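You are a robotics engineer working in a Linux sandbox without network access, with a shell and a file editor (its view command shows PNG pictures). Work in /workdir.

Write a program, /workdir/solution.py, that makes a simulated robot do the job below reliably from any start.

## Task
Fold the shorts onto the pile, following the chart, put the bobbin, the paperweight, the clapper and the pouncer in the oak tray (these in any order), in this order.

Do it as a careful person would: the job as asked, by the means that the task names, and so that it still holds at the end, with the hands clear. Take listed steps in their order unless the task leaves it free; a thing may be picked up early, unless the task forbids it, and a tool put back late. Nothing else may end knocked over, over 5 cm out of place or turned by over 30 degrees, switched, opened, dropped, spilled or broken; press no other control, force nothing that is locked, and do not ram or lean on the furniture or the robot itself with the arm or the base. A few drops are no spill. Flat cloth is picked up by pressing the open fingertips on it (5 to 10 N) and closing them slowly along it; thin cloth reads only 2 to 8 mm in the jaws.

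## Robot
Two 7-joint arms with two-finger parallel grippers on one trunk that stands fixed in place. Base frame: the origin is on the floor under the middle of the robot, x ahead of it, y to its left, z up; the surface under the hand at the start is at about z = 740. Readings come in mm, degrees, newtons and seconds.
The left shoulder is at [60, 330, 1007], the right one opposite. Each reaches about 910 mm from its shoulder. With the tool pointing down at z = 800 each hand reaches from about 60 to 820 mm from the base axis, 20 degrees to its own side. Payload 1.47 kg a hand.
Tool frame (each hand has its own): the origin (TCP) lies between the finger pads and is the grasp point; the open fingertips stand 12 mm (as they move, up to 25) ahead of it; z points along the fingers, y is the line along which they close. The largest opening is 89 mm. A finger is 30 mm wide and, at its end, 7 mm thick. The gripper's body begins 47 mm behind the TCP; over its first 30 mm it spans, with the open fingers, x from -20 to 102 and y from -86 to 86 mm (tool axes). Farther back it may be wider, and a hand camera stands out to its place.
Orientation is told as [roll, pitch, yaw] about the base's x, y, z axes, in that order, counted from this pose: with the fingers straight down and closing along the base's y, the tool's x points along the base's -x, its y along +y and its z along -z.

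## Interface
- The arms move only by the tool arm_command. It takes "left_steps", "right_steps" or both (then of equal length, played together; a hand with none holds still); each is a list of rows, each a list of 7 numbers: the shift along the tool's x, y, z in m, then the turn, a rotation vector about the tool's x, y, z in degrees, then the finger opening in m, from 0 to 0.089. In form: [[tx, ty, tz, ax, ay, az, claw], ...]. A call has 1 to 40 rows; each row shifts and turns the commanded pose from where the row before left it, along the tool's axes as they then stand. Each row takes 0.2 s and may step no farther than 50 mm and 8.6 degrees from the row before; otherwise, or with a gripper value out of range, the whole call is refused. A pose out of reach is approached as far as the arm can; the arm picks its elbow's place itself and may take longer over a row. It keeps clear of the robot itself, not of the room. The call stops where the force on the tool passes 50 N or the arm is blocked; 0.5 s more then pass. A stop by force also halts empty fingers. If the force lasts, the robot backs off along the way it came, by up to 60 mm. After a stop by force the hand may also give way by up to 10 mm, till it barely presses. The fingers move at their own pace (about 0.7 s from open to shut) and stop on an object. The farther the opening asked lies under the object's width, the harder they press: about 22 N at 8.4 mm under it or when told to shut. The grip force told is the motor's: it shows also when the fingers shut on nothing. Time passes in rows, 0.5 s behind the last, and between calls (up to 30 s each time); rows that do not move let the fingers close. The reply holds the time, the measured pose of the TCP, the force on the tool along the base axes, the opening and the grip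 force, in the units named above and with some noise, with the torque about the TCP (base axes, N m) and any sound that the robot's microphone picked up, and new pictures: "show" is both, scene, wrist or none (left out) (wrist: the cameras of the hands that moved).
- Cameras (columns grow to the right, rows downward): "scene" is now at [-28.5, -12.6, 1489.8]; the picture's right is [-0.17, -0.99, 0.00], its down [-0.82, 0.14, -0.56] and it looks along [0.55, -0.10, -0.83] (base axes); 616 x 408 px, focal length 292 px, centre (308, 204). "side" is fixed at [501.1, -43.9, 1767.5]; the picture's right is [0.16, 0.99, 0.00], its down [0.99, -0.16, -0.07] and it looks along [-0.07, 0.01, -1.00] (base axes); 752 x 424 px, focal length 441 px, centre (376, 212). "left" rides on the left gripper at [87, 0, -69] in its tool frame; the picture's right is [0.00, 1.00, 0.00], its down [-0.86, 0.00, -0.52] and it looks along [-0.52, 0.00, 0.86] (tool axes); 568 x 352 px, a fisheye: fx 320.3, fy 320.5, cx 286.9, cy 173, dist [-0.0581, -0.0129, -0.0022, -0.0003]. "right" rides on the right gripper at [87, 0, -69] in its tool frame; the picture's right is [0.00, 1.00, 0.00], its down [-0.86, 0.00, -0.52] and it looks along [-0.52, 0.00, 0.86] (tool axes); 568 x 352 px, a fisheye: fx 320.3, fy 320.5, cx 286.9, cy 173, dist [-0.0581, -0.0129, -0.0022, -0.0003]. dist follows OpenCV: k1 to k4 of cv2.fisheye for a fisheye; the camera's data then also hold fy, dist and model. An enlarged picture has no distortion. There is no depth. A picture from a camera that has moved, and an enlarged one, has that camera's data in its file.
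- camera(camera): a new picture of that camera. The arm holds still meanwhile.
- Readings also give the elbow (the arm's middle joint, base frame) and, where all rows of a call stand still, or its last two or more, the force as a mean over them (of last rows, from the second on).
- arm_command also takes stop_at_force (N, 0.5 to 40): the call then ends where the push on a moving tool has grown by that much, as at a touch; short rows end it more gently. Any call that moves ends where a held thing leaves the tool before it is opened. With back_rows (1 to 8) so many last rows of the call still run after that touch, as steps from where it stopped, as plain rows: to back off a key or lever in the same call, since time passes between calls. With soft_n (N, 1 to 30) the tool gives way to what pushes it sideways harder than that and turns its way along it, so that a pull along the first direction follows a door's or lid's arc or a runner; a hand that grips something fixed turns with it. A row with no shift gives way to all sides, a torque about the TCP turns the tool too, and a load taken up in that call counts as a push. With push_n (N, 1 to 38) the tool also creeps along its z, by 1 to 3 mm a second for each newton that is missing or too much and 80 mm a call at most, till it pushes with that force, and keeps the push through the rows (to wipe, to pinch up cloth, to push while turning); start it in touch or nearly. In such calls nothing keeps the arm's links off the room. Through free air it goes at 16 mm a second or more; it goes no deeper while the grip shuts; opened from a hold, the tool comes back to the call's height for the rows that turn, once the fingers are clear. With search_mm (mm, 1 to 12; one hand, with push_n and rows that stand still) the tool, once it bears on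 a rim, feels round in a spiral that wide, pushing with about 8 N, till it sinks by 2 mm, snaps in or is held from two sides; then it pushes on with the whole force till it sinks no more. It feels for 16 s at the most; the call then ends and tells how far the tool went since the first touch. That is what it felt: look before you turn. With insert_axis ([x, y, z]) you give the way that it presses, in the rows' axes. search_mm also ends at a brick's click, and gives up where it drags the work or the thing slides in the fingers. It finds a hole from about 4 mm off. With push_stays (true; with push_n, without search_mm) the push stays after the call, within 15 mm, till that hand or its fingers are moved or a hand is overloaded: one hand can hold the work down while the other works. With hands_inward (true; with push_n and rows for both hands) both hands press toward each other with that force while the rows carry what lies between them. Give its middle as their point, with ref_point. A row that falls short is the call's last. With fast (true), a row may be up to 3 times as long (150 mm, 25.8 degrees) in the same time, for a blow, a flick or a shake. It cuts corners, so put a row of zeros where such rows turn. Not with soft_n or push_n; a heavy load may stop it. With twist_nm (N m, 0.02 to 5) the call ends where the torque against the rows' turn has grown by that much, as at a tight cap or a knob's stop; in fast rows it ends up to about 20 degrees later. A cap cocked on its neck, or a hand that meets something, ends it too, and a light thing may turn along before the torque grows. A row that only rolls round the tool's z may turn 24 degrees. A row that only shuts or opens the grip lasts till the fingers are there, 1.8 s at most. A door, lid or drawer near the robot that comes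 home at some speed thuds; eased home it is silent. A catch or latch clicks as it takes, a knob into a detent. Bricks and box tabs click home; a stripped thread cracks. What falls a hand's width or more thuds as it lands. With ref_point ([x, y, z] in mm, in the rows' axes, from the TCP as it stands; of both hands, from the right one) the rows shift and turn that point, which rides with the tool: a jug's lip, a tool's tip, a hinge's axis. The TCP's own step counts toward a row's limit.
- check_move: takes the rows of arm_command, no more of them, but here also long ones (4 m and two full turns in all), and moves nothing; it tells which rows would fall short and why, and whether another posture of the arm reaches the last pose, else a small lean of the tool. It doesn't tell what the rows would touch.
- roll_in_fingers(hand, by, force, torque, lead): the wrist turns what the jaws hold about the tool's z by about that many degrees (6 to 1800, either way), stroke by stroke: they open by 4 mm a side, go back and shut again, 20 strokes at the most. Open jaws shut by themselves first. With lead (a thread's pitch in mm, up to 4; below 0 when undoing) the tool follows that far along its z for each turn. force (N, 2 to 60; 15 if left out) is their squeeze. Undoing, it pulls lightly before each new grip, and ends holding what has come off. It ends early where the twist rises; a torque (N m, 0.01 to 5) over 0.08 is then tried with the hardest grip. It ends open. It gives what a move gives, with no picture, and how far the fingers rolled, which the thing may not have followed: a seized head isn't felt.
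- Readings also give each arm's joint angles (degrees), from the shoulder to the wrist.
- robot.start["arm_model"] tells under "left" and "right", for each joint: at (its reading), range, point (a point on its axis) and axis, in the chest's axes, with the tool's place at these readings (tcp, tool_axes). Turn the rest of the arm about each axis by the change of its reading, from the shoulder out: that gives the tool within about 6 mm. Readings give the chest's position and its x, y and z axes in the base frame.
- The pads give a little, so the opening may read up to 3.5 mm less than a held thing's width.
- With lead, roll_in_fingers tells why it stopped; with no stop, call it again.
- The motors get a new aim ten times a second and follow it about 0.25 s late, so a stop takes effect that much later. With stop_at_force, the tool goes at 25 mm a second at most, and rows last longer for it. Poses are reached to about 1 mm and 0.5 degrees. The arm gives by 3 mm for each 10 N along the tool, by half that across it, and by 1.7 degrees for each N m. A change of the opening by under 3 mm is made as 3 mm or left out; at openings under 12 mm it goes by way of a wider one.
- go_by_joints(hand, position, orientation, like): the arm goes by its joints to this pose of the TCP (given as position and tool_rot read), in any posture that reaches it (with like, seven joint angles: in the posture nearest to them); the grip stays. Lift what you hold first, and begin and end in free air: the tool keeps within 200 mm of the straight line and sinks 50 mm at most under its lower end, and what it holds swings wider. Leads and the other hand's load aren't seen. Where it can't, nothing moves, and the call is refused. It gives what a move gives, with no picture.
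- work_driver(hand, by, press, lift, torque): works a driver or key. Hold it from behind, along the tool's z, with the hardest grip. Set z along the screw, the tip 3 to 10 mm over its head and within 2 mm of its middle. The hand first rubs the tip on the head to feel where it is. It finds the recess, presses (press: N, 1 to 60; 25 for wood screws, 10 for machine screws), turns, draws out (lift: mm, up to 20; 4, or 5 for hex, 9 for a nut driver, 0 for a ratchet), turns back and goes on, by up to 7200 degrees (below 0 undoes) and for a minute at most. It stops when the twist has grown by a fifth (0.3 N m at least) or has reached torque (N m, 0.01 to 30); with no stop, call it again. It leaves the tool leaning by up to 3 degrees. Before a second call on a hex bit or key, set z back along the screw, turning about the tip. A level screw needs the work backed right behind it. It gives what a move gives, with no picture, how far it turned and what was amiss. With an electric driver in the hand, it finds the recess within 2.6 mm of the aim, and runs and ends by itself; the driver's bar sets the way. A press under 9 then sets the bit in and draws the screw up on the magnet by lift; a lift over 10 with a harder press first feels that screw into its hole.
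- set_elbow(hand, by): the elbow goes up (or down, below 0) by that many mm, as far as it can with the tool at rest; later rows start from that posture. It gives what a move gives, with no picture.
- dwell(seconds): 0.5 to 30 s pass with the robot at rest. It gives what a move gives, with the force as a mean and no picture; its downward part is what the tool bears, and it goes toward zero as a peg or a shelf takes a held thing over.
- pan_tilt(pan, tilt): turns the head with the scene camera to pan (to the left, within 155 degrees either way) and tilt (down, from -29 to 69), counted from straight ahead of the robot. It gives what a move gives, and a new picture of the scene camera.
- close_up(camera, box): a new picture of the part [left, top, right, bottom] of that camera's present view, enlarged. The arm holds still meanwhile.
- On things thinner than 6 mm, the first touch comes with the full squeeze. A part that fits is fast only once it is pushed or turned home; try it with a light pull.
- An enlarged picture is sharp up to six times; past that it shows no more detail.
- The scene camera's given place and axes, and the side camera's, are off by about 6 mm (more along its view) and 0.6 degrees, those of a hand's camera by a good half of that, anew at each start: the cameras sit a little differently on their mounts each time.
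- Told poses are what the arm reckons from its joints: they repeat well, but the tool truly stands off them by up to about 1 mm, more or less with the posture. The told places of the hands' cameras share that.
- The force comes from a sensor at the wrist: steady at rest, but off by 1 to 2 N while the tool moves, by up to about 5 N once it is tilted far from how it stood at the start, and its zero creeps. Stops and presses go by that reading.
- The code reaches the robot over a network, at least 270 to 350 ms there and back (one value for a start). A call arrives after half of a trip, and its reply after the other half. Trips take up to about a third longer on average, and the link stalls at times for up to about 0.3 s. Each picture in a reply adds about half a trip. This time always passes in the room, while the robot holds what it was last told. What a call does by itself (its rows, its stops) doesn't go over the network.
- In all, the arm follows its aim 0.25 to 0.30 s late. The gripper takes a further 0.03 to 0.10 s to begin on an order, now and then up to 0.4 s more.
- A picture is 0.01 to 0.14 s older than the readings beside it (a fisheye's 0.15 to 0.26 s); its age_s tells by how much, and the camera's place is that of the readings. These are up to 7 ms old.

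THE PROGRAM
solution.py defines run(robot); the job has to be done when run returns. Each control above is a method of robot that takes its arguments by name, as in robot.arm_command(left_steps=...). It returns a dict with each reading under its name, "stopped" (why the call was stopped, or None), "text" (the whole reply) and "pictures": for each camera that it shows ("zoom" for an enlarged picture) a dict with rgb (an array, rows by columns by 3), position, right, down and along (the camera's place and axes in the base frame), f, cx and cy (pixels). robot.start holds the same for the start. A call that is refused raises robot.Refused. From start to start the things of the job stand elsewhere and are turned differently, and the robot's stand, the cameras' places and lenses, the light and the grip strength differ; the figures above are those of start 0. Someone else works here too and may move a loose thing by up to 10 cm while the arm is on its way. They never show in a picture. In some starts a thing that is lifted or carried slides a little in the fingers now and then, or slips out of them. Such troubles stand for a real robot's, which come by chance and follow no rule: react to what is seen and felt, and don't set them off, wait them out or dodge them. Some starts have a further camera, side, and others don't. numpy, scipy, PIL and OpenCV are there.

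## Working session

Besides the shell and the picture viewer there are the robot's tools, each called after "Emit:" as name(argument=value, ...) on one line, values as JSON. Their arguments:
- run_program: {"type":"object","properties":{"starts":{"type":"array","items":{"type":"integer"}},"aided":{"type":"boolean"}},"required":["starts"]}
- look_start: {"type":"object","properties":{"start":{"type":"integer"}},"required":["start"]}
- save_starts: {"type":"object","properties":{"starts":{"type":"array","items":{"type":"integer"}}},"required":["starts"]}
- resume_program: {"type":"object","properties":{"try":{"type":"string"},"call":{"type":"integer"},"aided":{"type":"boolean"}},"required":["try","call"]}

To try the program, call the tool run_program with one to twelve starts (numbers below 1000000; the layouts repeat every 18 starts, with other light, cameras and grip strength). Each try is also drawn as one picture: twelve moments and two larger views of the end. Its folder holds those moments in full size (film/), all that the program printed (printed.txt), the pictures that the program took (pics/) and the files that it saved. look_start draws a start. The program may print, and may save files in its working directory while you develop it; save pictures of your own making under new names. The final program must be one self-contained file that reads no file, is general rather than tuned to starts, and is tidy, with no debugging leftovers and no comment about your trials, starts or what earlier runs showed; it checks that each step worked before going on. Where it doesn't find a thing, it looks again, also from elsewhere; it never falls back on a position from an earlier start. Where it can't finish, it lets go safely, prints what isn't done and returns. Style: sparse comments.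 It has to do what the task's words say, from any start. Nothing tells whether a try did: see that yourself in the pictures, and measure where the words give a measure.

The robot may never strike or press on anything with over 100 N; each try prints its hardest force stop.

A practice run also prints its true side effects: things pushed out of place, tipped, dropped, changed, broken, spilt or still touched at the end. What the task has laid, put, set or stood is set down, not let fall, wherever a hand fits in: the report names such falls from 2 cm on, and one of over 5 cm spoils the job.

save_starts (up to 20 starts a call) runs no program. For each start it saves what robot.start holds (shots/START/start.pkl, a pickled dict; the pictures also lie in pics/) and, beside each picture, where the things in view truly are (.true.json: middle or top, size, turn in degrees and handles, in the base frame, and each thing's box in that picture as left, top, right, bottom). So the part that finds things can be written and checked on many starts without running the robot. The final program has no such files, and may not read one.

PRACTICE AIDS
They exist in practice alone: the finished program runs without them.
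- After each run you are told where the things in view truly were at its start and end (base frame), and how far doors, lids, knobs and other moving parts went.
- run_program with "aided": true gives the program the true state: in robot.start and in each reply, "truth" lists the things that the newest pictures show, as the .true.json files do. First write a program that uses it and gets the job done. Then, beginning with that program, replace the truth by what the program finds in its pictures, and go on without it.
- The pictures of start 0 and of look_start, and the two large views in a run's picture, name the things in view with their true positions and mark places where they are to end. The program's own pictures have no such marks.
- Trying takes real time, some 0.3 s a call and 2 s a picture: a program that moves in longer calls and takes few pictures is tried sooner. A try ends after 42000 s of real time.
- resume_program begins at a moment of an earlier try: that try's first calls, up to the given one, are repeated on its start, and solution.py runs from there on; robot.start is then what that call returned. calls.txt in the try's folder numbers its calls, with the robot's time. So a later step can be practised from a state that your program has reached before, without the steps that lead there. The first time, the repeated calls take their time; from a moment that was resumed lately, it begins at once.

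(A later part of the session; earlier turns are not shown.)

Emit:
run_program(starts=[36,37,38,39,41,42,44,47,48,49], aided=true)

```text
start 36: the program ran to its end; ended at 428 s after 262 calls; force stops 0; side effects: pouncer was let fall 4 cm into its place; picture: runs/021_start36/film.png
truly, at the start (base frame, mm): blue shorts middle [484.0, -200.0, 743.0], its own corners (two of the hem, then the upper outer ends) [[303.0, 40.0, 748.0], [303.0, -440.0, 748.0], [667.0, -348.0, 748.0], [666.0, -55.0, 752.0]], the middle of its top edge [667.0, -200.0, 742.0], 100% lying open; bobbin middle [323.0, 106.0, 760.0], turned 94.0 degrees; hem tray top [582.0, 120.0, 744.0], turned -99.0 degrees; paperweight middle [443.0, 154.0, 758.0], turned 97.0 degrees; clapper middle [441.0, 274.0, 756.0], turned -105.0 degrees; pouncer middle [415.0, 81.0, 753.0], turned -82.0 degrees; oak tray middle [582.0, 120.0, 752.0], turned -99.0 degrees
truly, at the end (base frame, mm): blue shorts middle [484.0, -200.0, 743.0], its own corners (two of the hem, then the upper outer ends) [[303.0, 40.0, 748.0], [303.0, -440.0, 748.0], [667.0, -348.0, 748.0], [666.0, -55.0, 752.0]], the middle of its top edge [667.0, -200.0, 742.0], 100% lying open; bobbin middle [323.0, 106.0, 760.0], turned 94.0 degrees; hem tray top [582.0, 120.0, 744.0], turned -99.0 degrees; paperweight middle [585.0, 126.0, 762.0], turned 152.0 degrees; clapper middle [586.0, 68.0, 760.0], turned 172.0 degrees; pouncer middle [536.0, 122.0, 768.0], turned -92.0 degrees; folded grey shorts middle [497.0, -600.0, 763.0], turned -100.0 degrees; oak tray middle [582.0, 120.0, 752.0], turned -99.0 degrees; folded grey shorts middle [496.0, -588.0, 747.0], turned -102.0 degrees
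Stopped, because the pouncer cannot be gripped. Not done: putting the pouncer in the tray, putting the bobbin in the tray.

start 37: the program ran to its end; ended at 305 s after 175 calls; force stops 0; side effects: hem reel was dropped, not set down; bobbin was let fall 6 cm into its place; picture: runs/021_start37/film.png
truly, at the start (base frame, mm): blue shorts middle [434.0, -250.0, 743.0], its own corners (two of the hem, then the upper outer ends) [[253.0, -10.0, 748.0], [253.0, -490.0, 748.0], [617.0, -398.0, 748.0], [616.0, -105.0, 752.0]], the middle of its top edge [617.0, -250.0, 742.0], 100% lying open; bobbin middle [446.0, 242.0, 760.0], turned -55.0 degrees; hem tray top [539.0, 93.0, 744.0], turned -95.0 degrees; paperweight middle [258.0, 30.0, 758.0], turned -90.0 degrees; clapper middle [298.0, 309.0, 756.0], turned 156.0 degrees; pouncer middle [391.0, 156.0, 753.0], turned -107.0 degrees; oak tray middle [539.0, 93.0, 752.0], turned -95.0 degrees; folding chart middle [767.0, -268.0, 873.0], turned -78.0 degrees
truly, at the end (base frame, mm): blue shorts middle [434.0, -250.0, 743.0], its own corners (two of the hem, then the upper outer ends) [[253.0, -10.0, 748.0], [253.0, -490.0, 748.0], [617.0, -398.0, 748.0], [616.0, -105.0, 752.0]], the middle of its top edge [617.0, -250.0, 742.0], 100% lying open; bobbin middle [537.0, 183.0, 763.0], turned -96.0 degrees; hem tray top [591.0, 145.0, 744.0], turned -6.0 degrees; paperweight middle [531.0, 102.0, 763.0], turned -103.0 degrees; clapper middle [664.0, 136.0, 760.0], turned -93.0 degrees; pouncer middle [622.0, 175.0, 757.0], turned -95.0 degrees; oak tray middle [591.0, 145.0, 752.0], turned -6.0 degrees; folding chart middle [767.0, -268.0, 873.0], turned -78.0 degrees; folded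 grey shorts middle [472.0, -652.0, 763.0], turned -73.0 degrees; folded grey shorts middle [464.0, -644.0, 747.0], turned -76.0 degrees

start 38: the program ran to its end; ended at 216 s after 132 calls; force stops 0; side effects: hem pounce was dropped, not set down; pouncer was let fall 6 cm into its place; picture: runs/021_start38/film.png
truly, at the start (base frame, mm): blue shorts middle [584.0, -250.0, 743.0], its own corners (two of the hem, then the upper outer ends) [[403.0, -10.0, 748.0], [403.0, -490.0, 748.0], [767.0, -397.0, 748.0], [766.0, -105.0, 752.0]], the middle of its top edge [767.0, -250.0, 742.0], 100% lying open; bobbin middle [426.0, 171.0, 760.0], turned 2.0 degrees; hem tray top [678.0, 69.0, 744.0], turned -83.0 degrees; paperweight middle [584.0, 249.0, 758.0], turned 89.0 degrees; clapper middle [453.0, 265.0, 756.0], turned 145.0 degrees; pouncer middle [501.0, 56.0, 753.0], turned 24.0 degrees; folding chart middle [939.0, -169.0, 873.0], turned -96.0 degrees; oak tray middle [678.0, 69.0, 752.0], turned -83.0 degrees
truly, at the end (base frame, mm): blue shorts middle [584.0, -250.0, 743.0], its own corners (two of the hem, then the upper outer ends) [[403.0, -10.0, 748.0], [403.0, -490.0, 748.0], [767.0, -397.0, 748.0], [766.0, -105.0, 752.0]], the middle of its top edge [767.0, -250.0, 742.0], 100% lying open; bobbin middle [635.0, 117.0, 764.0], turned 32.0 degrees; hem tray top [679.0, 69.0, 744.0], turned -83.0 degrees; paperweight middle [680.0, 75.0, 762.0], turned 106.0 degrees; clapper middle [678.0, 16.0, 760.0], turned -173.0 degrees; pouncer middle [704.0, 111.0, 757.0], turned 84.0 degrees; oak tray middle [679.0, 69.0, 752.0], turned -83.0 degrees
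# 68 stopped in row 3 (left hand): the held thing left the tool; the commanded pose is now the measured one []

start 39: the program ran to its end; ended at 196 s after 127 calls; force stops 0; side effects: hem weight was dropped, not set down; paperweight was let fall 7 cm into its place; picture: runs/021_start39/film.png
truly, at the start (base frame, mm): blue shorts middle [434.0, -250.0, 743.0], its own corners (two of the hem, then the upper outer ends) [[253.0, -10.0, 748.0], [253.0, -490.0, 748.0], [617.0, -398.0, 748.0], [616.0, -105.0, 752.0]], the middle of its top edge [617.0, -250.0, 742.0], 100% lying open; bobbin middle [378.0, 143.0, 760.0], turned 88.0 degrees; hem tray top [540.0, 141.0, 744.0], turned -84.0 degrees; paperweight middle [282.0, 30.0, 758.0], turned 72.0 degrees; clapper middle [318.0, 250.0, 756.0], turned 100.0 degrees; pouncer middle [386.0, 30.0, 753.0], turned -114.0 degrees; oak tray middle [540.0, 141.0, 752.0], turned -84.0 degrees; folding chart middle [747.0, -139.0, 873.0], turned -89.0 degrees
truly, at the end (base frame, mm): blue shorts middle [434.0, -250.0, 743.0], its own corners (two of the hem, then the upper outer ends) [[253.0, -9.0, 747.0], [253.0, -490.0, 747.0], [617.0, -398.0, 748.0], [616.0, -105.0, 751.0]], the middle of its top edge [617.0, -250.0, 742.0], 100% lying open; bobbin middle [378.0, 143.0, 760.0], turned 88.0 degrees; hem tray top [542.0, 115.0, 744.0], turned -84.0 degrees; paperweight middle [596.0, 97.0, 760.0], turned 72.0 degrees; clapper middle [550.0, 53.0, 760.0], turned 171.0 degrees; pouncer middle [386.0, 30.0, 753.0], turned -114.0 degrees; oak tray middle [542.0, 115.0, 752.0], turned -84.0 degrees; folding chart middle [747.0, -139.0, 873.0], turned -89.0 degrees; folded grey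 shorts middle [415.0, -662.0, 763.0], turned -99.0 degrees; folded grey shorts middle [413.0, -652.0, 747.0], turned -101.0 degrees
Stopped, because the paperweight cannot be gripped. Not done: putting the paperweight in the tray, putting the pouncer in the tray, putting the bobbin in the tray.

start 41: the program ran to its end; ended at 197 s after 122 calls; force stops 0; side effects: none; picture: runs/021_start41/film.png
truly, at the start (base frame, mm): blue shorts middle [434.0, -200.0, 743.0], its own corners (two of the hem, then the upper outer ends) [[253.0, 40.0, 748.0], [253.0, -440.0, 748.0], [617.0, -348.0, 748.0], [616.0, -55.0, 752.0]], the middle of its top edge [617.0, -200.0, 742.0], 100% lying open; bobbin middle [433.0, 58.0, 760.0], turned 95.0 degrees; hem tray top [587.0, 152.0, 744.0], turned -102.0 degrees; paperweight middle [354.0, 246.0, 758.0], turned -18.0 degrees; clapper middle [276.0, 143.0, 756.0], turned -56.0 degrees; pouncer middle [278.0, 247.0, 753.0], turned -2.0 degrees; oak tray middle [587.0, 152.0, 752.0], turned -102.0 degrees; folding chart middle [808.0, -287.0, 873.0], turned -89.0 degrees
truly, at the end (base frame, mm): blue shorts middle [434.0, -200.0, 743.0], its own corners (two of the hem, then the upper outer ends) [[253.0, 40.0, 748.0], [253.0, -440.0, 748.0], [617.0, -348.0, 748.0], [616.0, -55.0, 752.0]], the middle of its top edge [617.0, -200.0, 742.0], 100% lying open; bobbin middle [562.0, 212.0, 764.0], turned 119.0 degrees; hem tray top [588.0, 152.0, 744.0], turned -101.0 degrees; paperweight middle [588.0, 162.0, 760.0], turned -164.0 degrees; clapper middle [579.0, 101.0, 760.0], turned -13.0 degrees; pouncer middle [642.0, 197.0, 757.0], turned 78.0 degrees; oak tray middle [588.0, 152.0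, 752.0], turned -101.0 degrees; folded grey shorts middle [535.0, -554.0, 763.0], turned -87.0 degrees; folded grey shorts middle [531.0, -555.0, 747.0], turned -89.0 degrees; folding chart middle [808.0, -287.0, 873.0], turned -89.0 degrees

start 42: the program ran to its end; ended at 222 s after 130 calls; force stops 0; side effects: none; picture: runs/021_start42/film.png
truly, at the start (base frame, mm): blue shorts middle [484.0, -100.0, 743.0], its own corners (two of the hem, then the upper outer ends) [[303.0, 140.0, 748.0], [303.0, -340.0, 748.0], [667.0, -248.0, 748.0], [666.0, 45.0, 752.0]], the middle of its top edge [667.0, -100.0, 742.0], 100% lying open; bobbin middle [385.0, 346.0, 760.0], turned -13.0 degrees; hem tray top [636.0, 225.0, 744.0], turned 13.0 degrees; paperweight middle [486.0, 402.0, 758.0], turned -41.0 degrees; clapper middle [315.0, 399.0, 756.0], turned 79.0 degrees; pouncer middle [443.0, 270.0, 753.0], turned 169.0 degrees; oak tray middle [636.0, 225.0, 752.0], turned 13.0 degrees
truly, at the end (base frame, mm): blue shorts middle [484.0, -100.0, 743.0], its own corners (two of the hem, then the upper outer ends) [[303.0, 140.0, 748.0], [303.0, -340.0, 748.0], [667.0, -248.0, 748.0], [666.0, 45.0, 752.0]], the middle of its top edge [667.0, -100.0, 742.0], 100% lying open; bobbin middle [575.0, 242.0, 764.0], turned -3.0 degrees; hem tray top [636.0, 225.0, 744.0], turned 13.0 degrees; paperweight middle [630.0, 255.0, 762.0], turned 49.0 degrees; clapper middle [646.0, 192.0, 760.0], turned 12.0 degrees; pouncer middle [682.0, 267.0, 757.0], turned 103.0 degrees; folded grey shorts middle [490.0, -506.0, 763.0], turned -81.0 degrees; folded grey shorts middle [488.0, -503.0, 747.0], turned -84.0 degrees; oak tray middle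 [636.0, 225.0, 752.0], turned 13.0 degrees; folding chart middle [841.0, -208.0, 873.0], turned -93.0 degrees

start 44: the program ran to its end; ended at 201 s after 118 calls; force stops 0; side effects: none; picture: runs/021_start44/film.png
truly, at the start (base frame, mm): blue shorts middle [534.0, -250.0, 743.0], its own corners (two of the hem, then the upper outer ends) [[353.0, -10.0, 748.0], [353.0, -490.0, 748.0], [717.0, -397.0, 748.0], [716.0, -105.0, 752.0]], the middle of its top edge [717.0, -250.0, 742.0], 100% lying open; bobbin middle [368.0, 228.0, 760.0], turned -150.0 degrees; hem tray top [629.0, 81.0, 744.0], turned -102.0 degrees; paperweight middle [459.0, 57.0, 758.0], turned -20.0 degrees; clapper middle [413.0, 150.0, 756.0], turned 168.0 degrees; pouncer middle [472.0, 281.0, 753.0], turned 14.0 degrees; oak tray middle [629.0, 81.0, 752.0], turned -102.0 degrees
truly, at the end (base frame, mm): blue shorts middle [534.0, -250.0, 743.0], its own corners (two of the hem, then the upper outer ends) [[353.0, -10.0, 748.0], [353.0, -490.0, 748.0], [717.0, -397.0, 748.0], [716.0, -105.0, 752.0]], the middle of its top edge [717.0, -250.0, 742.0], 100% lying open; bobbin middle [603.0, 139.0, 764.0], turned -143.0 degrees; hem tray top [631.0, 80.0, 744.0], turned -101.0 degrees; paperweight middle [633.0, 87.0, 762.0], turned 4.0 degrees; clapper middle [618.0, 31.0, 760.0], turned 172.0 degrees; pouncer middle [677.0, 126.0, 757.0], turned 79.0 degrees; oak tray middle [631.0, 80.0, 752.0], turned -101.0 degrees; folded grey shorts middle [569.0, -623.0, 763.0], turned -88.0 degrees; folded grey shorts middle [565.0, -623.0, 747.0], turned -91.0 degrees

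start 47: the program ran to its end; ended at 195 s after 116 calls; force stops 0; side effects: none; picture: runs/021_start47/film.png
truly, at the start (base frame, mm): blue shorts middle [534.0, -250.0, 743.0], its own corners (two of the hem, then the upper outer ends) [[353.0, -10.0, 748.0], [353.0, -490.0, 748.0], [717.0, -397.0, 748.0], [716.0, -105.0, 752.0]], the middle of its top edge [717.0, -250.0, 742.0], 100% lying open; bobbin middle [508.0, 251.0, 760.0], turned 10.0 degrees; hem tray top [650.0, 84.0, 744.0], turned -105.0 degrees; paperweight middle [501.0, 153.0, 758.0], turned 173.0 degrees; clapper middle [395.0, 170.0, 756.0], turned 23.0 degrees; pouncer middle [391.0, 16.0, 753.0], turned -95.0 degrees; oak tray middle [650.0, 84.0, 752.0], turned -105.0 degrees
truly, at the end (base frame, mm): blue shorts middle [534.0, -250.0, 743.0], its own corners (two of the hem, then the upper outer ends) [[353.0, -9.0, 746.0], [353.0, -490.0, 747.0], [717.0, -398.0, 747.0], [716.0, -105.0, 751.0]], the middle of its top edge [717.0, -250.0, 742.0], 100% lying open; bobbin middle [627.0, 145.0, 764.0], turned -14.0 degrees; hem tray top [650.0, 85.0, 744.0], turned -105.0 degrees; paperweight middle [651.0, 91.0, 762.0], turned 179.0 degrees; clapper middle [639.0, 34.0, 760.0], turned -15.0 degrees; pouncer middle [697.0, 129.0, 757.0], turned -106.0 degrees; oak tray middle [650.0, 85.0, 752.0], turned -105.0 degrees; folded grey shorts middle [545.0, -664.0, 763.0], turned -92.0 degrees; folded grey shorts middle [540.0, -661.0, 747.0], turned -95.0 degrees

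start 48: the program ran to its end; ended at 141 s after 93 calls; force stops 0; side effects: clapper was let fall 3 cm into its place; picture: runs/021_start48/film.png
truly, at the start (base frame, mm): blue shorts middle [484.0, -150.0, 743.0], its own corners (two of the hem, then the upper outer ends) [[303.0, 90.0, 748.0], [303.0, -390.0, 748.0], [667.0, -298.0, 748.0], [666.0, -5.0, 752.0]], the middle of its top edge [667.0, -150.0, 742.0], 100% lying open; bobbin middle [428.0, 168.0, 760.0], turned 57.0 degrees; hem tray top [564.0, 184.0, 744.0], turned -85.0 degrees; paperweight middle [382.0, 360.0, 758.0], turned 8.0 degrees; clapper middle [321.0, 244.0, 756.0], turned -81.0 degrees; pouncer middle [571.0, 337.0, 753.0], turned 71.0 degrees; oak tray middle [564.0, 184.0, 752.0], turned -85.0 degrees; folding chart middle [810.0, -96.0, 873.0], turned -101.0 degrees
truly, at the end (base frame, mm): blue shorts middle [484.0, -150.0, 743.0], its own corners (two of the hem, then the upper outer ends) [[303.0, 90.0, 748.0], [303.0, -390.0, 748.0], [667.0, -298.0, 748.0], [666.0, -5.0, 752.0]], the middle of its top edge [667.0, -150.0, 742.0], 100% lying open; bobbin middle [413.0, 162.0, 760.0], turned 47.0 degrees; hem tray top [565.0, 184.0, 744.0], turned -85.0 degrees; paperweight middle [382.0, 360.0, 758.0], turned 8.0 degrees; clapper middle [448.0, 171.0, 756.0], turned -79.0 degrees; pouncer middle [571.0, 337.0, 753.0], turned 71.0 degrees; oak tray middle [565.0, 184.0, 752.0], turned -85.0 degrees; folded grey shorts middle [568.0, -551.0, 763.0], turned -105.0 degrees; folded grey shorts middle [570.0, -535.0, 747.0], turned -107.0 degrees; folding chart middle [810.0, -96.0, 873.0], turned -101.0 degrees
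Stopped, because the clapper cannot be gripped. Not done: putting the clapper in the tray, putting the paperweight in the tray, putting the pouncer in the tray, putting the bobbin in the tray.

start 49: the program ran to its end; ended at 208 s after 122 calls; force stops 0; side effects: none; picture: runs/021_start49/film.png
truly, at the start (base frame, mm): blue shorts middle [434.0, -150.0, 743.0], its own corners (two of the hem, then the upper outer ends) [[253.0, 90.0, 748.0], [253.0, -390.0, 748.0], [617.0, -298.0, 748.0], [616.0, -5.0, 752.0]], the middle of its top edge [617.0, -150.0, 742.0], 100% lying open; bobbin middle [333.0, 327.0, 760.0], turned 126.0 degrees; hem tray top [509.0, 187.0, 744.0], turned -107.0 degrees; paperweight middle [256.0, 205.0, 758.0], turned 108.0 degrees; clapper middle [367.0, 164.0, 756.0], turned 81.0 degrees; pouncer middle [541.0, 386.0, 753.0], turned 0.0 degrees; oak tray middle [509.0, 187.0, 752.0], turned -107.0 degrees; folding chart middle [767.0, -269.0, 873.0], turned -91.0 degrees
truly, at the end (base frame, mm): blue shorts middle [434.0, -150.0, 743.0], its own corners (two of the hem, then the upper outer ends) [[253.0, 90.0, 748.0], [253.0, -390.0, 748.0], [617.0, -298.0, 748.0], [616.0, -5.0, 752.0]], the middle of its top edge [617.0, -150.0, 742.0], 100% lying open; bobbin middle [494.0, 251.0, 764.0], turned 110.0 degrees; hem tray top [518.0, 189.0, 744.0], turned -105.0 degrees; paperweight middle [522.0, 195.0, 762.0], turned 103.0 degrees; clapper middle [499.0, 141.0, 760.0], turned 165.0 degrees; pouncer middle [568.0, 241.0, 757.0], turned -105.0 degrees; oak tray middle [518.0, 189.0, 752.0], turned -105.0 degrees; folded grey shorts middle [456.0, -561.0, 763.0], turned -86.0 degrees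; folded grey shorts middle [453.0, -561.0, 747.0], turned -88.0 degrees; folding chart middle [767.0, -269.0, 873.0], turned -91.0 degrees
# 39 None ['left hand out of reach, approached as far as the arm can']
```

```bash
cd /workdir && ls && cat mk.sh && wc -l src/*.py && cat src/things.py
```

```text
cal.py
clear.py
cmp.py
cs.py
e1.py
e2.py
e3.py
e4.py
e5.py
e6.py
fin.py
final.py
kin.py
lib.py
lib2.py
log.txt
ls.py
mk.sh
mont.py
ov.py
pics
pl.py
reach.py
reach2.py
runs
sheet.py
shots
solution.py
src
src_old
st.py
start0
t1.py
t2.py
t3.py
tf.py
tl.py
tm.py
tn.py
tv.py
v001_scene.pkl
v003_scene.pkl
v004_right.pkl
v005_right.pkl
v006_right.pkl
v006_scene.pkl
v008_right.pkl
v010_right.pkl
v013_right.pkl
v015_right.pkl
v018_right.pkl
v020_right.pkl
v027_right.pkl
v029_right.pkl
v032_right.pkl
v034_right.pkl
v037_right.pkl
v042_scene.pkl
v044_scene.pkl
v046_scene.pkl
v048_scene.pkl
v049_right.pkl
v051_right.pkl
v052_right.pkl
v054_scene.pkl
v058_left.pkl
v060_left.pkl
v060_right.pkl
v061_right.pkl
v061_scene.pkl
v063_left.pkl
v064_left.pkl
v065_left.pkl
v066_left.pkl
v067_left.pkl
v068_left.pkl
v069_left.pkl
v070_left.pkl
v071_left.pkl
v073_left.pkl
v074_left.pkl
v075_left.pkl
v076_left.pkl
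v078_left.pkl
v084_left.pkl
v087_left.pkl
v088_left.pkl
v089_left.pkl
v090_left.pkl
v091_left.pkl
v092_left.pkl
v093_left.pkl
v097_left.pkl
v102_left.pkl
v104_left.pkl
v105_left.pkl
v107_left.pkl
v108_left.pkl
v109_left.pkl
v110_left.pkl
v115_left.pkl
v117_scene.pkl
v121_left.pkl
v122_left.pkl
v124_left.pkl
v125_left.pkl
v126_left.pkl
v127_left.pkl
v138_left.pkl
v139_left.pkl
view
zz.py
#!/bin/bash
# mk.sh [dev [variants file]]
cd /workdir; cat src/core.py src/eyes.py src/find.py src/cloth.py src/things.py > final.py
if [ "$1" = dev ]; then cat final.py src/dev.py src/wrap.py $2 > solution.py; else cp final.py solution.py; fi
  262 src/cloth.py
  107 src/cloth0.py
  107 src/cloth1.py
  217 src/core.py
   40 src/dev.py
   32 src/e7.py
   45 src/e8.py
   43 src/e9.py
  137 src/eyes.py
   52 src/fake.py
  100 src/find.py
  218 src/things.py
   67 src/things0.py
   17 src/v.py
   26 src/wrap.py
 1470 total


TRAY_FLOOR, TRAY_INSIDE = 4.0, vec(91, 71)
GRIPS = {'clapper': (38, 8), 'paperweight': (42, 4), 'pouncer': (36, 5), 'bobbin': (38, 10)}  # width, fingertips' height
# Places in the tray, with its length along the reach and across it.
SPOTS = ({'clapper': (0, -33), 'paperweight': (0, 31), 'pouncer': (54, 31), 'bobbin': (-56, 31)},
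         {'clapper': (0, -52), 'paperweight': (0, 6), 'pouncer': (33, 54), 'bobbin': (-39, 52)})
LOOKOUTS = [[vec(x, y, TABLE) for x, y in spots] for spots in (
    ((330, 260), (525, 205), (730, 150)), ((300, 80), (480, -30), (660, -60)), ((340, 420), (560, 420)))]
PLAIN, FAINT = 0.7, 0.55
GONE = np.inf
HOVER, LOW, CARRY = 125.0, 48.0, 60.0


def grip_pose(point, yaw, pitch, tips):
    R = tool(yaw, pitch)
    p = point - 12 * R[:, 2]
    p[2] = touch_height(R, 40) + tips
    return p, R


class Tidier:
    """Puts the things in the tray with the left hand."""

    def __init__(self, arms, eyes):
        self.arms, self.eyes = arms, eyes
        self.kinds, self.places = dict(KINDS), {}
        self.put, self.dropped = set(), set()

    def sight(self, name, pictures, near, half, least=FAINT):
        """Notes where the thing is and gives the score, if that beats least. What was dropped may lie on its side."""
        kinds, others = [(KINDS[name], 0)], []
        if name in self.dropped:
            kinds += [(TIPPED[name], 0.1)] if name in TIPPED else []
            others = [(self.kinds[other], self.places[other]) for other in GRIPS if other != name]
        best = None
        for kind, handicap in kinds:
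            score, frame = locate(pictures, kind, near, half, others)
            if score - handicap > (best or least):
                best, self.kinds[name], self.places[name] = score - handicap, kind, frame
        return best

    def survey(self, names):
        """Looks over more and more of the table till all these are plainly seen."""
        scores = dict.fromkeys(names, FAINT)
        for targets in LOOKOUTS:
            pictures = [self.eyes.look('left', target, 350) for target in targets]
            for name in names:
                scores[name] = self.sight(name, pictures, vec(540, 180), 380, scores[name]) or scores[name]
            names = [name for name in names if scores[name] < PLAIN]
            if not names:
                return
        for name in names:
            if scores[name] == FAINT:
                raise GiveUp(f'the {name} is not in sight')

    def spot(self, name, picture, half):
        """Finds a thing again near its last place; tells how far it is from there (GONE if not seen)."""
        last = self.places[name]
        if not self.sight(name, [picture], last.origin, half):
            return GONE
        kind, frame = self.kinds[name], self.places[name]
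        turned = 0 if kind.round else np.radians(abs(wrap(frame.angle - last.angle, 180)))
        return np.linalg.norm((frame.origin - last.origin)[:2]) + turned * kind.half[0] / 2

    def in_tray(self, name):
        place, kind = self.places[name], self.kinds[name]
        ends = place.at(vec(-1, 1)[:, None] * (kind.half[0] - 12), 0)
        return box_gap(self.places[TRAY].local(ends), TRAY_INSIDE).max() < 0

    def check_tray(self):
        """Finds the tray again, and strikes off what was put in it but is not there."""
        for height in (310, 350, 330, 370):
            picture = self.eyes.look('left', self.places[TRAY].origin, height)
            moved = self.spot(TRAY, picture, 230)
            if moved == GONE:
                self.survey([TRAY])
            elif moved < 25:
                break
        for name in sorted(self.put):
            if self.spot(name, picture, 130) == GONE:
                self.dropped.add(name)
                self.survey([name])
            if not self.in_tray(name):
                self.put.remove(name)

    def rims(self, names):
        return np.concatenate([self.kinds[name].rim(self.places[name]) for name in names])

    def best_grip(self, name):
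        """The yaw that leaves the open fingers the most room, and that room."""
        place = self.places[name]
        natural = bearing(place.origin - SHOULDER['left']) + 180
        yaws = natural + (np.arange(-90, 91, 10) if self.kinds[name].round else wrap(vec(place.angle) - natural, 180))
        others = self.rims(other for other in self.places if other != name)

        def room(yaw):
            beside = np.abs(Frame(place.origin, yaw).local(others)) - (0, GRIPS[name][0] / 2 + 10)
            return min(box_gap(beside, (15, 10)).min(), 20) - abs(yaw - natural) / 50
        yaw = max(yaws, key=room)
        return yaw, room(yaw)

    def free_spot(self, name):
        """Where the thing is to lie: its planned place or, if that is taken, the nearest with room for the fingers."""
        tray, kind = self.places[TRAY], self.kinds[name]
        away = bearing(tray.origin - SHOULDER['left'])
        T = Frame(tray.origin, away + wrap(tray.angle - away, 90))
        across = int(abs(wrap(tray.angle - T.angle, 180)) > 45)
        inside, fingers = np.roll(TRAY_INSIDE, across), vec(15, GRIPS[name][0] / 2 + 12.5)
        spots = SPOTS[across][name] + cube(150, 3, 2)
        spots = spots[(np.abs(spots) < inside - 15).all(1)]
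        d = T.local(self.rims(other for other in GRIPS if other != name)) - spots[:, None]
        room = np.minimum(np.minimum(kind.gap(d), box_gap(d, fingers)).min(1),
                          (inside - np.abs(spots) - np.maximum(kind.half, fingers)).min(1))
        best = (np.minimum(room, 5) - np.linalg.norm(spots - SPOTS[across][name], axis=1) / 100).argmax()
        return Frame(T.at(*spots[best]), T.angle + 180)

    def plan_grip(self, name, goal):
        """The grip's pose, its pitch (the least that reaches both the thing and the goal) and the opening."""
        (width, tips), (yaw, room), at = GRIPS[name], self.best_grip(name), self.places[name].origin
        pitch = next((a for a in range(40) if all(in_reach('left', *grip_pose(point, y, a, tips + HOVER))
                                                  for point, y in ((at, yaw), (goal.origin, goal.angle)))), 40)
        margin = np.clip(24 + 2 * room, 12, 32 if name in self.dropped else 24)
        return *grip_pose(at, yaw, pitch, tips + TRAY_FLOOR * self.in_tray(name)), pitch, width + margin

    def take_up(self, name, goal):
        """Grips and lifts the thing. Gives the grip's pose and pitch."""
        arms, width = self.arms, GRIPS[name][0]
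        for attempt in range(8):
            p, R, _, _ = self.plan_grip(name, goal)
            arms.rise('left', 150)
            arms.swing('left', p + HOVER * UP, R, OPEN)
            moved = self.spot(name, self.eyes.take('left'), 170)
            if moved == GONE:
                self.survey([name])
            if moved > 20:
                continue
            p, R, pitch, opening = self.plan_grip(name, goal)
            arms.go('left', (p + LOW * UP, R))
            if attempt < 4 and self.spot(name, self.eyes.take('left'), 110) > 14:
                continue
            arms.go('left', (p + (LOW - 2) * UP, R, opening))
            if not arms.go('left', (p,), stop_at_force=8):
                # Beside a thing that leans on something, the fingers may not get all the way down.
                if attempt < 2 or arms.pose('left')[0][2] > p[2] + 26:
                    continue
                p = arms.pose('left')[0] + 2 * UP
            arms.play({'left': [(p, R, w) for w in (width + 10, width, 0, 0)]})
            if abs(arms.width('left') - width) < (16 if name in self.dropped else 7):
                arms.go('left', (p + 20 * UP,), (p + (CARRY + TRAY_FLOOR) * UP,), step=25)
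                return p, R, pitch
            arms.play({'left': [(p, R, max(opening, arms.width('left') + 10))] * 3})
        raise GiveUp(f'the {name} cannot be gripped')

    def set_down(self, p, R):
        """Lowers what the hand holds to this pose and lets go, unless it is lost or meets something on the way."""
        arms = self.arms
        if arms.holds('left') and not arms.travel('left', p + CARRY * UP, R) and arms.holds('left'):
            arms.swing('left', p + HOVER * UP, R)
        if not arms.holds('left'):
            return False
        if arms.go('left', (p + 30 * UP,), stop_at_force=6):
            arms.go('left', (p - 11 * UP,), step=4, stop_at_force=4)
        q, width = arms.pose('left')[0], arms.width('left')
        if q[2] > p[2] + 16 or not arms.holds('left'):
            arms.go('left', (p + CARRY * UP,))
            return False
        arms.go('left', (q, None, width + 11), (q,), (q + 25 * UP,), (q + CARRY * UP,))
        return True

    def move_to_tray(self, name):
        arms, goal = self.arms, self.free_spot(name)
        p, R, pitch = self.take_up(name, goal)
        q, Q = grip_pose(goal.origin, goal.angle, pitch, 0)
        q[2] = p[2] + TRAY_FLOOR * (not self.in_tray(name))
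        if self.set_down(q, Q):
            self.places[name] = goal
            self.put.add(name)
        elif not (arms.holds('left') and self.set_down(p, R)):
            p, R = arms.pose('left')
            self.places[name] = Frame(vec(*(p + 12 * R[:, 2])[:2], TABLE), yaw_of(R))
            self.dropped.add(name)
            arms.release()
            if self.spot(name, self.eyes.look('left', self.places[name].origin, 300), 200) == GONE:
                self.survey([name])
            if self.in_tray(name) and self.best_grip(name)[1] < -6:
                self.put.add(name)
        arms.rise('left', 150)

    def put_in_tray(self):
        self.survey([TRAY, *GRIPS])
        for _ in range(14):
            self.check_tray()
            left = [name for name in GRIPS if name not in self.put]
            if not left:
                return
            self.move_to_tray(max(left, key=lambda name: (name in self.dropped, min(self.best_grip(name)[1], 3))))
        raise GiveUp('the things do not stay in the tray')


def run(robot):
    arms = Arms(robot)
    eyes = Eyes(arms)
    tidier = Tidier(arms, eyes)
    folded = False
    try:
        arms.park('left')
        Folder(arms, eyes).fold_onto_pile()
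        folded = True
        arms.park('right')
        tidier.put_in_tray()
        arms.park('left')
    except (GiveUp, robot.Refused) as trouble:
        with contextlib.suppress(robot.Refused):
            arms.release()
        undone = [] if folded else ['folding the shorts onto the pile']
        undone += [f'putting the {name} in the tray' for name in GRIPS if name not in tidier.put]
        print(f'Stopped, because {trouble}. Not done: {", ".join(undone) or "parking the arm"}.')
```

```bash
cd /workdir && cat src/core.py src/eyes.py
```

```text
import contextlib

import numpy as np
import cv2
from scipy import ndimage
from scipy.spatial.transform import Rotation

TABLE = 740.0
HANDS = ('left', 'right')
SHOULDER = {'left': np.array([60.0, 330.0, 1007.0]), 'right': np.array([60.0, -330.0, 1007.0])}
SIDE = {'left': -1, 'right': 1}
UPPER_ARM, FOREARM, WRIST_REACH = 298.0, 351.0, 628.0
CAMERA_IN_TOOL = np.array([87.0, 0.0, -70.0])
OPEN = 89.0
UP = np.array([0.0, 0.0, 1.0])
FINGERS_DOWN = np.diag([-1.0, 1.0, -1.0])


class GiveUp(Exception):
    pass


def vec(*values):
    return np.array(values, float)


def heading(degrees):
    return vec(np.cos(np.radians(degrees)), np.sin(np.radians(degrees)), 0)


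def bearing(v):
    return float(np.degrees(np.arctan2(v[1], v[0])))


def wrap(degrees, period=360.0):
    return (degrees + period / 2) % period - period / 2


def about(axis, degrees):
    return Rotation.from_rotvec(np.asarray(axis, float) * np.radians(degrees)).as_matrix()


def tool(yaw, pitch=0.0):
    """Fingers down; a positive pitch leans the wrist away from the camera's side."""
    return about(UP, yaw) @ FINGERS_DOWN @ about([0, 1, 0], pitch)


def yaw_of(R):
    return bearing(R[:, 1]) - 90


def wrist_roll(hand, p, R):
    """About where the last joint stands at this pose; 0 with the camera away from the shoulder."""
    return SIDE[hand] * wrap(bearing(p - SHOULDER[hand]) - yaw_of(R) + 180)


def wrist(hand, p, R):
    """From the shoulder to the wrist's bend."""
    out = p - 240 * R[:, 2] - SHOULDER[hand]
    aside = out - (out @ R[:, 2]) * R[:, 2]
    return out - 80 * aside / np.linalg.norm(aside)


def posture(hand, p, R, elbow_out):
    """Rough joint angles for a pose, with the elbow up."""
    def apex(a, b, across):
        return np.degrees(np.arccos(np.clip((a * a + b * b - across * across) / (2 * a * b), -1, 1)))
    out = wrist(hand, p, R)
    far, azimuth = np.linalg.norm(out), bearing(p - SHOULDER[hand])
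    lift = 80 - np.degrees(np.arcsin(out[2] / far)) - apex(far, UPPER_ARM, FOREARM)
    bend = 202 - apex(UPPER_ARM, FOREARM, far)
    lean = np.degrees(np.arcsin(R[:, 2] @ heading(azimuth)))
    inward = SIDE[hand] * azimuth
    # An elbow behind the left shoulder must not swing out into the room.
    twist = 0.7 * inward if hand == 'left' and lift < -15 else 0.0
    return [float(a) for a in (inward - twist - elbow_out / 2, lift, twist + elbow_out, bend, -elbow_out / 2,
                               180 - lift - bend - lean, wrist_roll(hand, p, R))]


def nib(R):
    """From the TCP to where shut fingertips hold cloth."""
    return R @ vec(-np.clip(R[2, 0] * 30, -10, 10), 0, 22)


def held_at(point, R):
    return point - nib(R), R


def in_reach(hand, p, R):
    return np.linalg.norm(wrist(hand, p, R)) < WRIST_REACH


def drawn_in(hand, p, R):
    """The pose, moved toward the shoulder as far as the reach asks."""
    while not in_reach(hand, p, R):
        p = p - 5 * heading(bearing(p - SHOULDER[hand]))
    return p, R


def leaned(hand, point, R):
    """The pose that holds at this point, leaning toward the shoulder no more than the reach asks."""
    axis = heading(bearing(point - SHOULDER[hand]) - 90)
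    poses = [held_at(point, about(axis, lean) @ R) for lean in range(0, 51)]
    return drawn_in(hand, *next((pose for pose in poses if in_reach(hand, *pose)), poses[-1]))


class Frame:
    """Axes on a level surface: u ahead, v to the left, h up."""

    def __init__(self, origin, angle):
        self.origin, self.angle = np.asarray(origin, float), angle
        self.u, self.v = heading(angle), heading(angle + 90)

    def at(self, u, v, h=0.0):
        return self.origin + u * self.u + v * self.v + h * UP

    def local(self, points):
        d = np.asarray(points, float)[..., :2] - self.origin[:2]
        return np.stack([d @ self.u[:2], d @ self.v[:2]], -1)


class Arms:
    def __init__(self, robot):
        self.robot = robot
        self.now = robot.start
        self.claw = {hand: self.width(hand) for hand in HANDS}

    def pose(self, hand):
        turn = Rotation.from_euler('xyz', self.now[hand + '_tool_rot'], degrees=True)
        return vec(*self.now[hand + '_position']), turn.as_matrix() @ FINGERS_DOWN

    def width(self, hand):
        return self.now[hand + '_grip_width']

    def fell_short(self):
        return any('out of reach' in key for key in self.now)

    def play(self, poses, **options):
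        """One call: for each hand a list of (position, axes, opening), one a row."""
        steps = {}
        for hand, way in poses.items():
            p, R = self.pose(hand)
            rows = steps[hand + '_steps'] = []
            for q, Q, claw in way:
                turn = Rotation.from_matrix(R.T @ Q).as_rotvec(degrees=True)
                rows.append([float(a) for a in (*(R.T @ (q - p) / 1000), *turn, min(claw, OPEN) / 1000)])
                p, R = q, Q
            self.claw[hand] = way[-1][2]
        self.now = self.robot.arm_command(**steps, **options)
        return not self.now['stopped'] and not self.fell_short()

    def move(self, ways, step=45.0, turn=8.0, **options):
        """Through waypoints (position[, axes[, opening]]); None keeps a value. Hands go in step."""
        poses = {hand: [(*self.pose(hand), self.claw[hand])] for hand in ways}
        for points in zip(*ways.values()):
            legs, count = {}, 1
            for hand, point in zip(ways, points):
                p, R, claw = last = poses[hand][-1]
                q, Q, new_claw = (a if b is None else b for a, b in zip(last, (*point, None, None)))
                spin = Rotation.from_matrix(R.T @ Q).as_rotvec(degrees=True)
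                count = max(count, int(np.linalg.norm(q - p) / step) + 1, int(np.linalg.norm(spin) / turn) + 1)
                legs[hand] = p, R, claw, q - p, spin, new_claw - claw
            for hand, (p, R, claw, shift, spin, opening) in legs.items():
                poses[hand] += [(p + f * shift, R @ about(spin, f), claw + f * opening)
                                for f in np.arange(1, count + 1) / count]
        total = len(next(iter(poses.values())))
        return all(self.play({hand: way[i:i + 40] for hand, way in poses.items()}, **options)
                   for i in range(1, total, 40))

    def go(self, hand, *way, **options):
        return self.move({hand: way}, **options)

    def rise(self, hand, height, claw=None):
        """Up to this height over the table, if the hand is lower."""
        p, R = self.pose(hand)
        self.go(hand, (*drawn_in(hand, vec(*p[:2], max(p[2], TABLE + height)), R), claw))

    def travel(self, hand, p, R, claw=None):
        """Straight through free air, turning the way that keeps the last joint in its range."""
        start, S = self.pose(hand)
        wanted = -SIDE[hand] * (wrist_roll(hand, p, R) - self.now[hand + '_joint angles'][6]) \
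            + wrap(bearing(p - SHOULDER[hand]) - bearing(start - SHOULDER[hand]))
        turn = wanted + wrap(yaw_of(R) - yaw_of(S) - wanted)
        lean = Rotation.from_matrix((about(UP, turn) @ S).T @ R).as_rotvec(degrees=True)
        way = [(start + f * (p - start), about(UP, f * turn) @ S @ about(lean, f), claw) for f in (1 / 3, 2 / 3, 1)]
        return self.go(hand, *way, turn=8.5)

    def swing(self, hand, p, R, claw=None, elbow_out=0.0):
        """By the joints, into the plain elbow-up posture."""
        if claw is not None and abs(claw - self.width(hand)) > 1:
            self.play({hand: [(*self.pose(hand), claw)]})
        turn = Rotation.from_matrix(R @ FINGERS_DOWN).as_euler('xyz', degrees=True)
        for _ in range(3):
            try:
                self.now = self.robot.go_by_joints(hand=hand, position=p.tolist(), orientation=turn.tolist(),
                                                   like=posture(hand, p, R, elbow_out))
                if not self.now['stopped']:
                    return
            except self.robot.Refused:
                if self.travel(hand, p, R):
                    return
        raise GiveUp(f'the {hand} arm cannot get through')

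    def park(self, hand):
        self.rise(hand, 160)
        self.swing(hand, SHOULDER[hand] + (380, 30 * SIDE[hand], 0), tool(180), OPEN)

    def holds(self, hand):
        return self.claw[hand] == 0 and self.width(hand) > 1.5

    def release(self):
        """Sets down whatever a hand holds and takes the hands clear."""
        for hand in HANDS:
            if self.holds(hand):
                self.go(hand, (vec(*self.pose(hand)[0][:2], TABLE + 26),), stop_at_force=4)
                self.play({hand: [(*self.pose(hand), max(self.width(hand) + 12, 40))] * 3})
            self.rise(hand, 160)

def project(picture, points):
    """Pixel indices (column, row) of points in the base frame."""
    d = points - picture['position']
    x, y, z = (d @ np.asarray(picture[axis]) for axis in ('right', 'down', 'along'))
    r = np.hypot(x, y) + 1e-9
    a = np.arctan2(r, z)
    if picture.get('model') == 'fisheye':
        scale = a * (1 + sum(k * a ** (2 * i + 2) for i, k in enumerate(picture['dist']))) / r
    else:
        scale = 1 / np.maximum(z, 1e-3)
    scale = np.where(a < 1.15, scale, 1e3)
    return np.stack([picture['cx'] + picture['f'] * x * scale,
                     picture['cy'] + picture.get('fy', picture['f']) * y * scale], -1) - 0.5


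def cube(half, step, axes=3):
    r = np.arange(-half, half + step / 2, step)
    return np.stack(np.meshgrid(*[r] * axes), -1).reshape(-1, axes)


def mount_error(picture, p, R):
    """How far a hand's camera sits off its told place (tool axes), from the outline of the open fingers."""
    inner, outer = OPEN / 2, OPEN / 2 + 7
    edges = (((15, inner + 1, 12), (15, outer - 1, 12), 4), ((12, inner, 12), (-12, inner, 12), 8),
             ((-15, inner, 9), (-15, inner, -13), 6), ((15, outer, 9), (15, outer, 1), 4))
    marks = np.array([np.array([q, q + np.subtract(b, a) / 100, (0, inner + 3.5, -2)]) * (1, side, 1)
                      for side in (1, -1) for a, b, n in edges for q in np.linspace(a, b, n)]) @ R.T + p
    on, beside, inside = np.moveaxis(project(picture, marks), 1, 0)
    normal = (beside - on)[:, ::-1] * (1, -1)
    normal *= (np.sign(((on - inside) * normal).sum(1)) / np.linalg.norm(normal, axis=1))[:, None]
    light = ndimage.gaussian_filter(np.log(picture['rgb'].max(2) + 12.0), 0.7)
    best = np.zeros(3)
    for half, step, span in ((12, 1.2, 2.5), (1.5, 0.25, 1.0)):
        shifts = best + cube(half, step)
        pixels = project(picture, marks[:, 0] - (shifts @ R.T)[:, None])
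        out, within = (ndimage.map_coordinates(light, (pixels + s * normal).T[::-1], order=1, mode='nearest')
                       for s in (span, -span))
        contrast = np.clip(out - within, -0.3, 0.7).mean(0)
        best = shifts[contrast.argmax()]
    return best - (-1.0, 0.0, 2.8), contrast.max()


def balanced(rgb):
    """Colours as shares of the table's white."""
    rgb = cv2.GaussianBlur(rgb.astype(np.float32), (0, 0), 0.6) + 4
    pixels = rgb[::3, ::3].reshape(-1, 3)
    pixels = pixels[pixels.min(1) > 0.72 * pixels.max(1)]
    low, high = np.percentile(pixels.sum(1), (60, 92))
    return rgb / np.median(pixels[(pixels.sum(1) >= low) & (pixels.sum(1) <= high)], 0)


class TopView:
    """Pictures laid onto a level plane round frame's origin; a pixel is a millimetre, rows go along u."""

    def __init__(self, pictures, frame, half, height):
        self.frame, self.half = frame, half
        r = np.arange(-half, half + 1.0)
        self.points = points = frame.at(r[:, None, None], r[None, :, None], height)
        self.rgb = np.ones((*points.shape[:2], 3), np.float32)
        best = np.zeros(points.shape[:2])
        for picture in pictures:
            rows, columns = picture['rgb'].shape[:2]
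            x, y = np.moveaxis(project(picture, points).astype(np.float32), -1, 0)
            clear = (x > 1) & (x < columns - 2) & (y > 1) & (y < rows - 2)
            if picture.get('model') == 'fisheye':
                aside = np.abs(x - picture['cx'])
                clear &= (y < 208) | ((aside < 88) & (y < 325))
                clear &= np.hypot(aside, y - picture['cy']) < 290
            ray = picture['position'] - points
            steep = np.where(clear, ray[..., 2] / np.linalg.norm(ray, axis=-1), 0)
            better = steep > best
            self.rgb[better] = cv2.remap(picture['balanced'], x, y, cv2.INTER_LINEAR)[better]
            best = np.maximum(best, steep)
        self.seen = best > 0
        self.light = self.rgb.mean(-1)
        self.warm = np.log(self.rgb[..., 0] / self.rgb[..., 2])
        self.red = np.log(self.rgb[..., 0] / self.rgb[..., 1])

    def blobs(self, mask, least, clean=3):
        """Connected parts, the largest first, each as its points in the frame and those of them at the view's rim."""
        mask = cv2.morphologyEx((mask & self.seen).astype(np.uint8), cv2.MORPH_OPEN, np.ones((clean, clean), np.uint8))
        rim = ~ndimage.binary_erosion(self.seen, iterations=3)
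        found = []
        for contour in cv2.findContours(mask, cv2.RETR_EXTERNAL, cv2.CHAIN_APPROX_SIMPLE)[0]:
            if cv2.contourArea(contour) >= least:
                part = cv2.drawContours(np.zeros_like(mask), [contour], -1, 1, -1) > 0
                found.append([np.argwhere(m) - float(self.half) for m in (part, part & rim)])
        return sorted(found, key=lambda blob: -len(blob[0]))

    def in_base(self, points):
        return self.frame.at(points[..., :1], points[..., 1:])


def box(points):
    """Middle, angle (within 45 degrees of the first axis) and size of the tightest rectangle."""
    hull = cv2.convexHull(points[:, :2].astype(np.float32))
    middle, _, angle = cv2.minAreaRect(hull)
    angle = wrap(angle, 90)
    return vec(*middle), angle, np.ptp(Frame((0, 0, 0), angle).local(hull[:, 0]), axis=0)


def corner(points, way):
    """The corner of an outline that lies farthest along way, a pair of signs."""
    reach = points @ way
    near = points[reach > reach.max() - 14]
    return np.percentile(near * way, 97, axis=0) * way


class Eyes:
    def __init__(self, arms):
        self.arms = arms
        self.errors = {hand: [] for hand in HANDS}

    def take(self, camera):
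        picture = dict(self.arms.robot.camera(camera=camera)['pictures'][camera])
        picture['position'] = vec(*picture['position'])
        picture['balanced'] = balanced(picture['rgb'])
        if camera in HANDS:
            p, R = self.arms.pose(camera)
            errors = self.errors[camera]
            if len(errors) < 3 and self.arms.width(camera) > OPEN - 1:
                error, contrast = mount_error(picture, p, R)
                if contrast > 0.35:
                    errors.append(error)
            if errors:
                picture['position'] += R @ np.median(errors, 0)
        return picture

    def look(self, hand, target, height=330):
        """A picture from about straight above the target."""
        out = target - SHOULDER[hand]
        pitch = np.clip((np.hypot(*out[:2]) - 250) / 9, 5, 22)
        R = tool(bearing(out) + 180, pitch)
        p = target + height * (UP + np.tan(np.radians(19 - pitch)) * heading(bearing(out))) - R @ CAMERA_IN_TOOL
        self.arms.swing(hand, *drawn_in(hand, p, R), OPEN)
        return self.take(hand)
```

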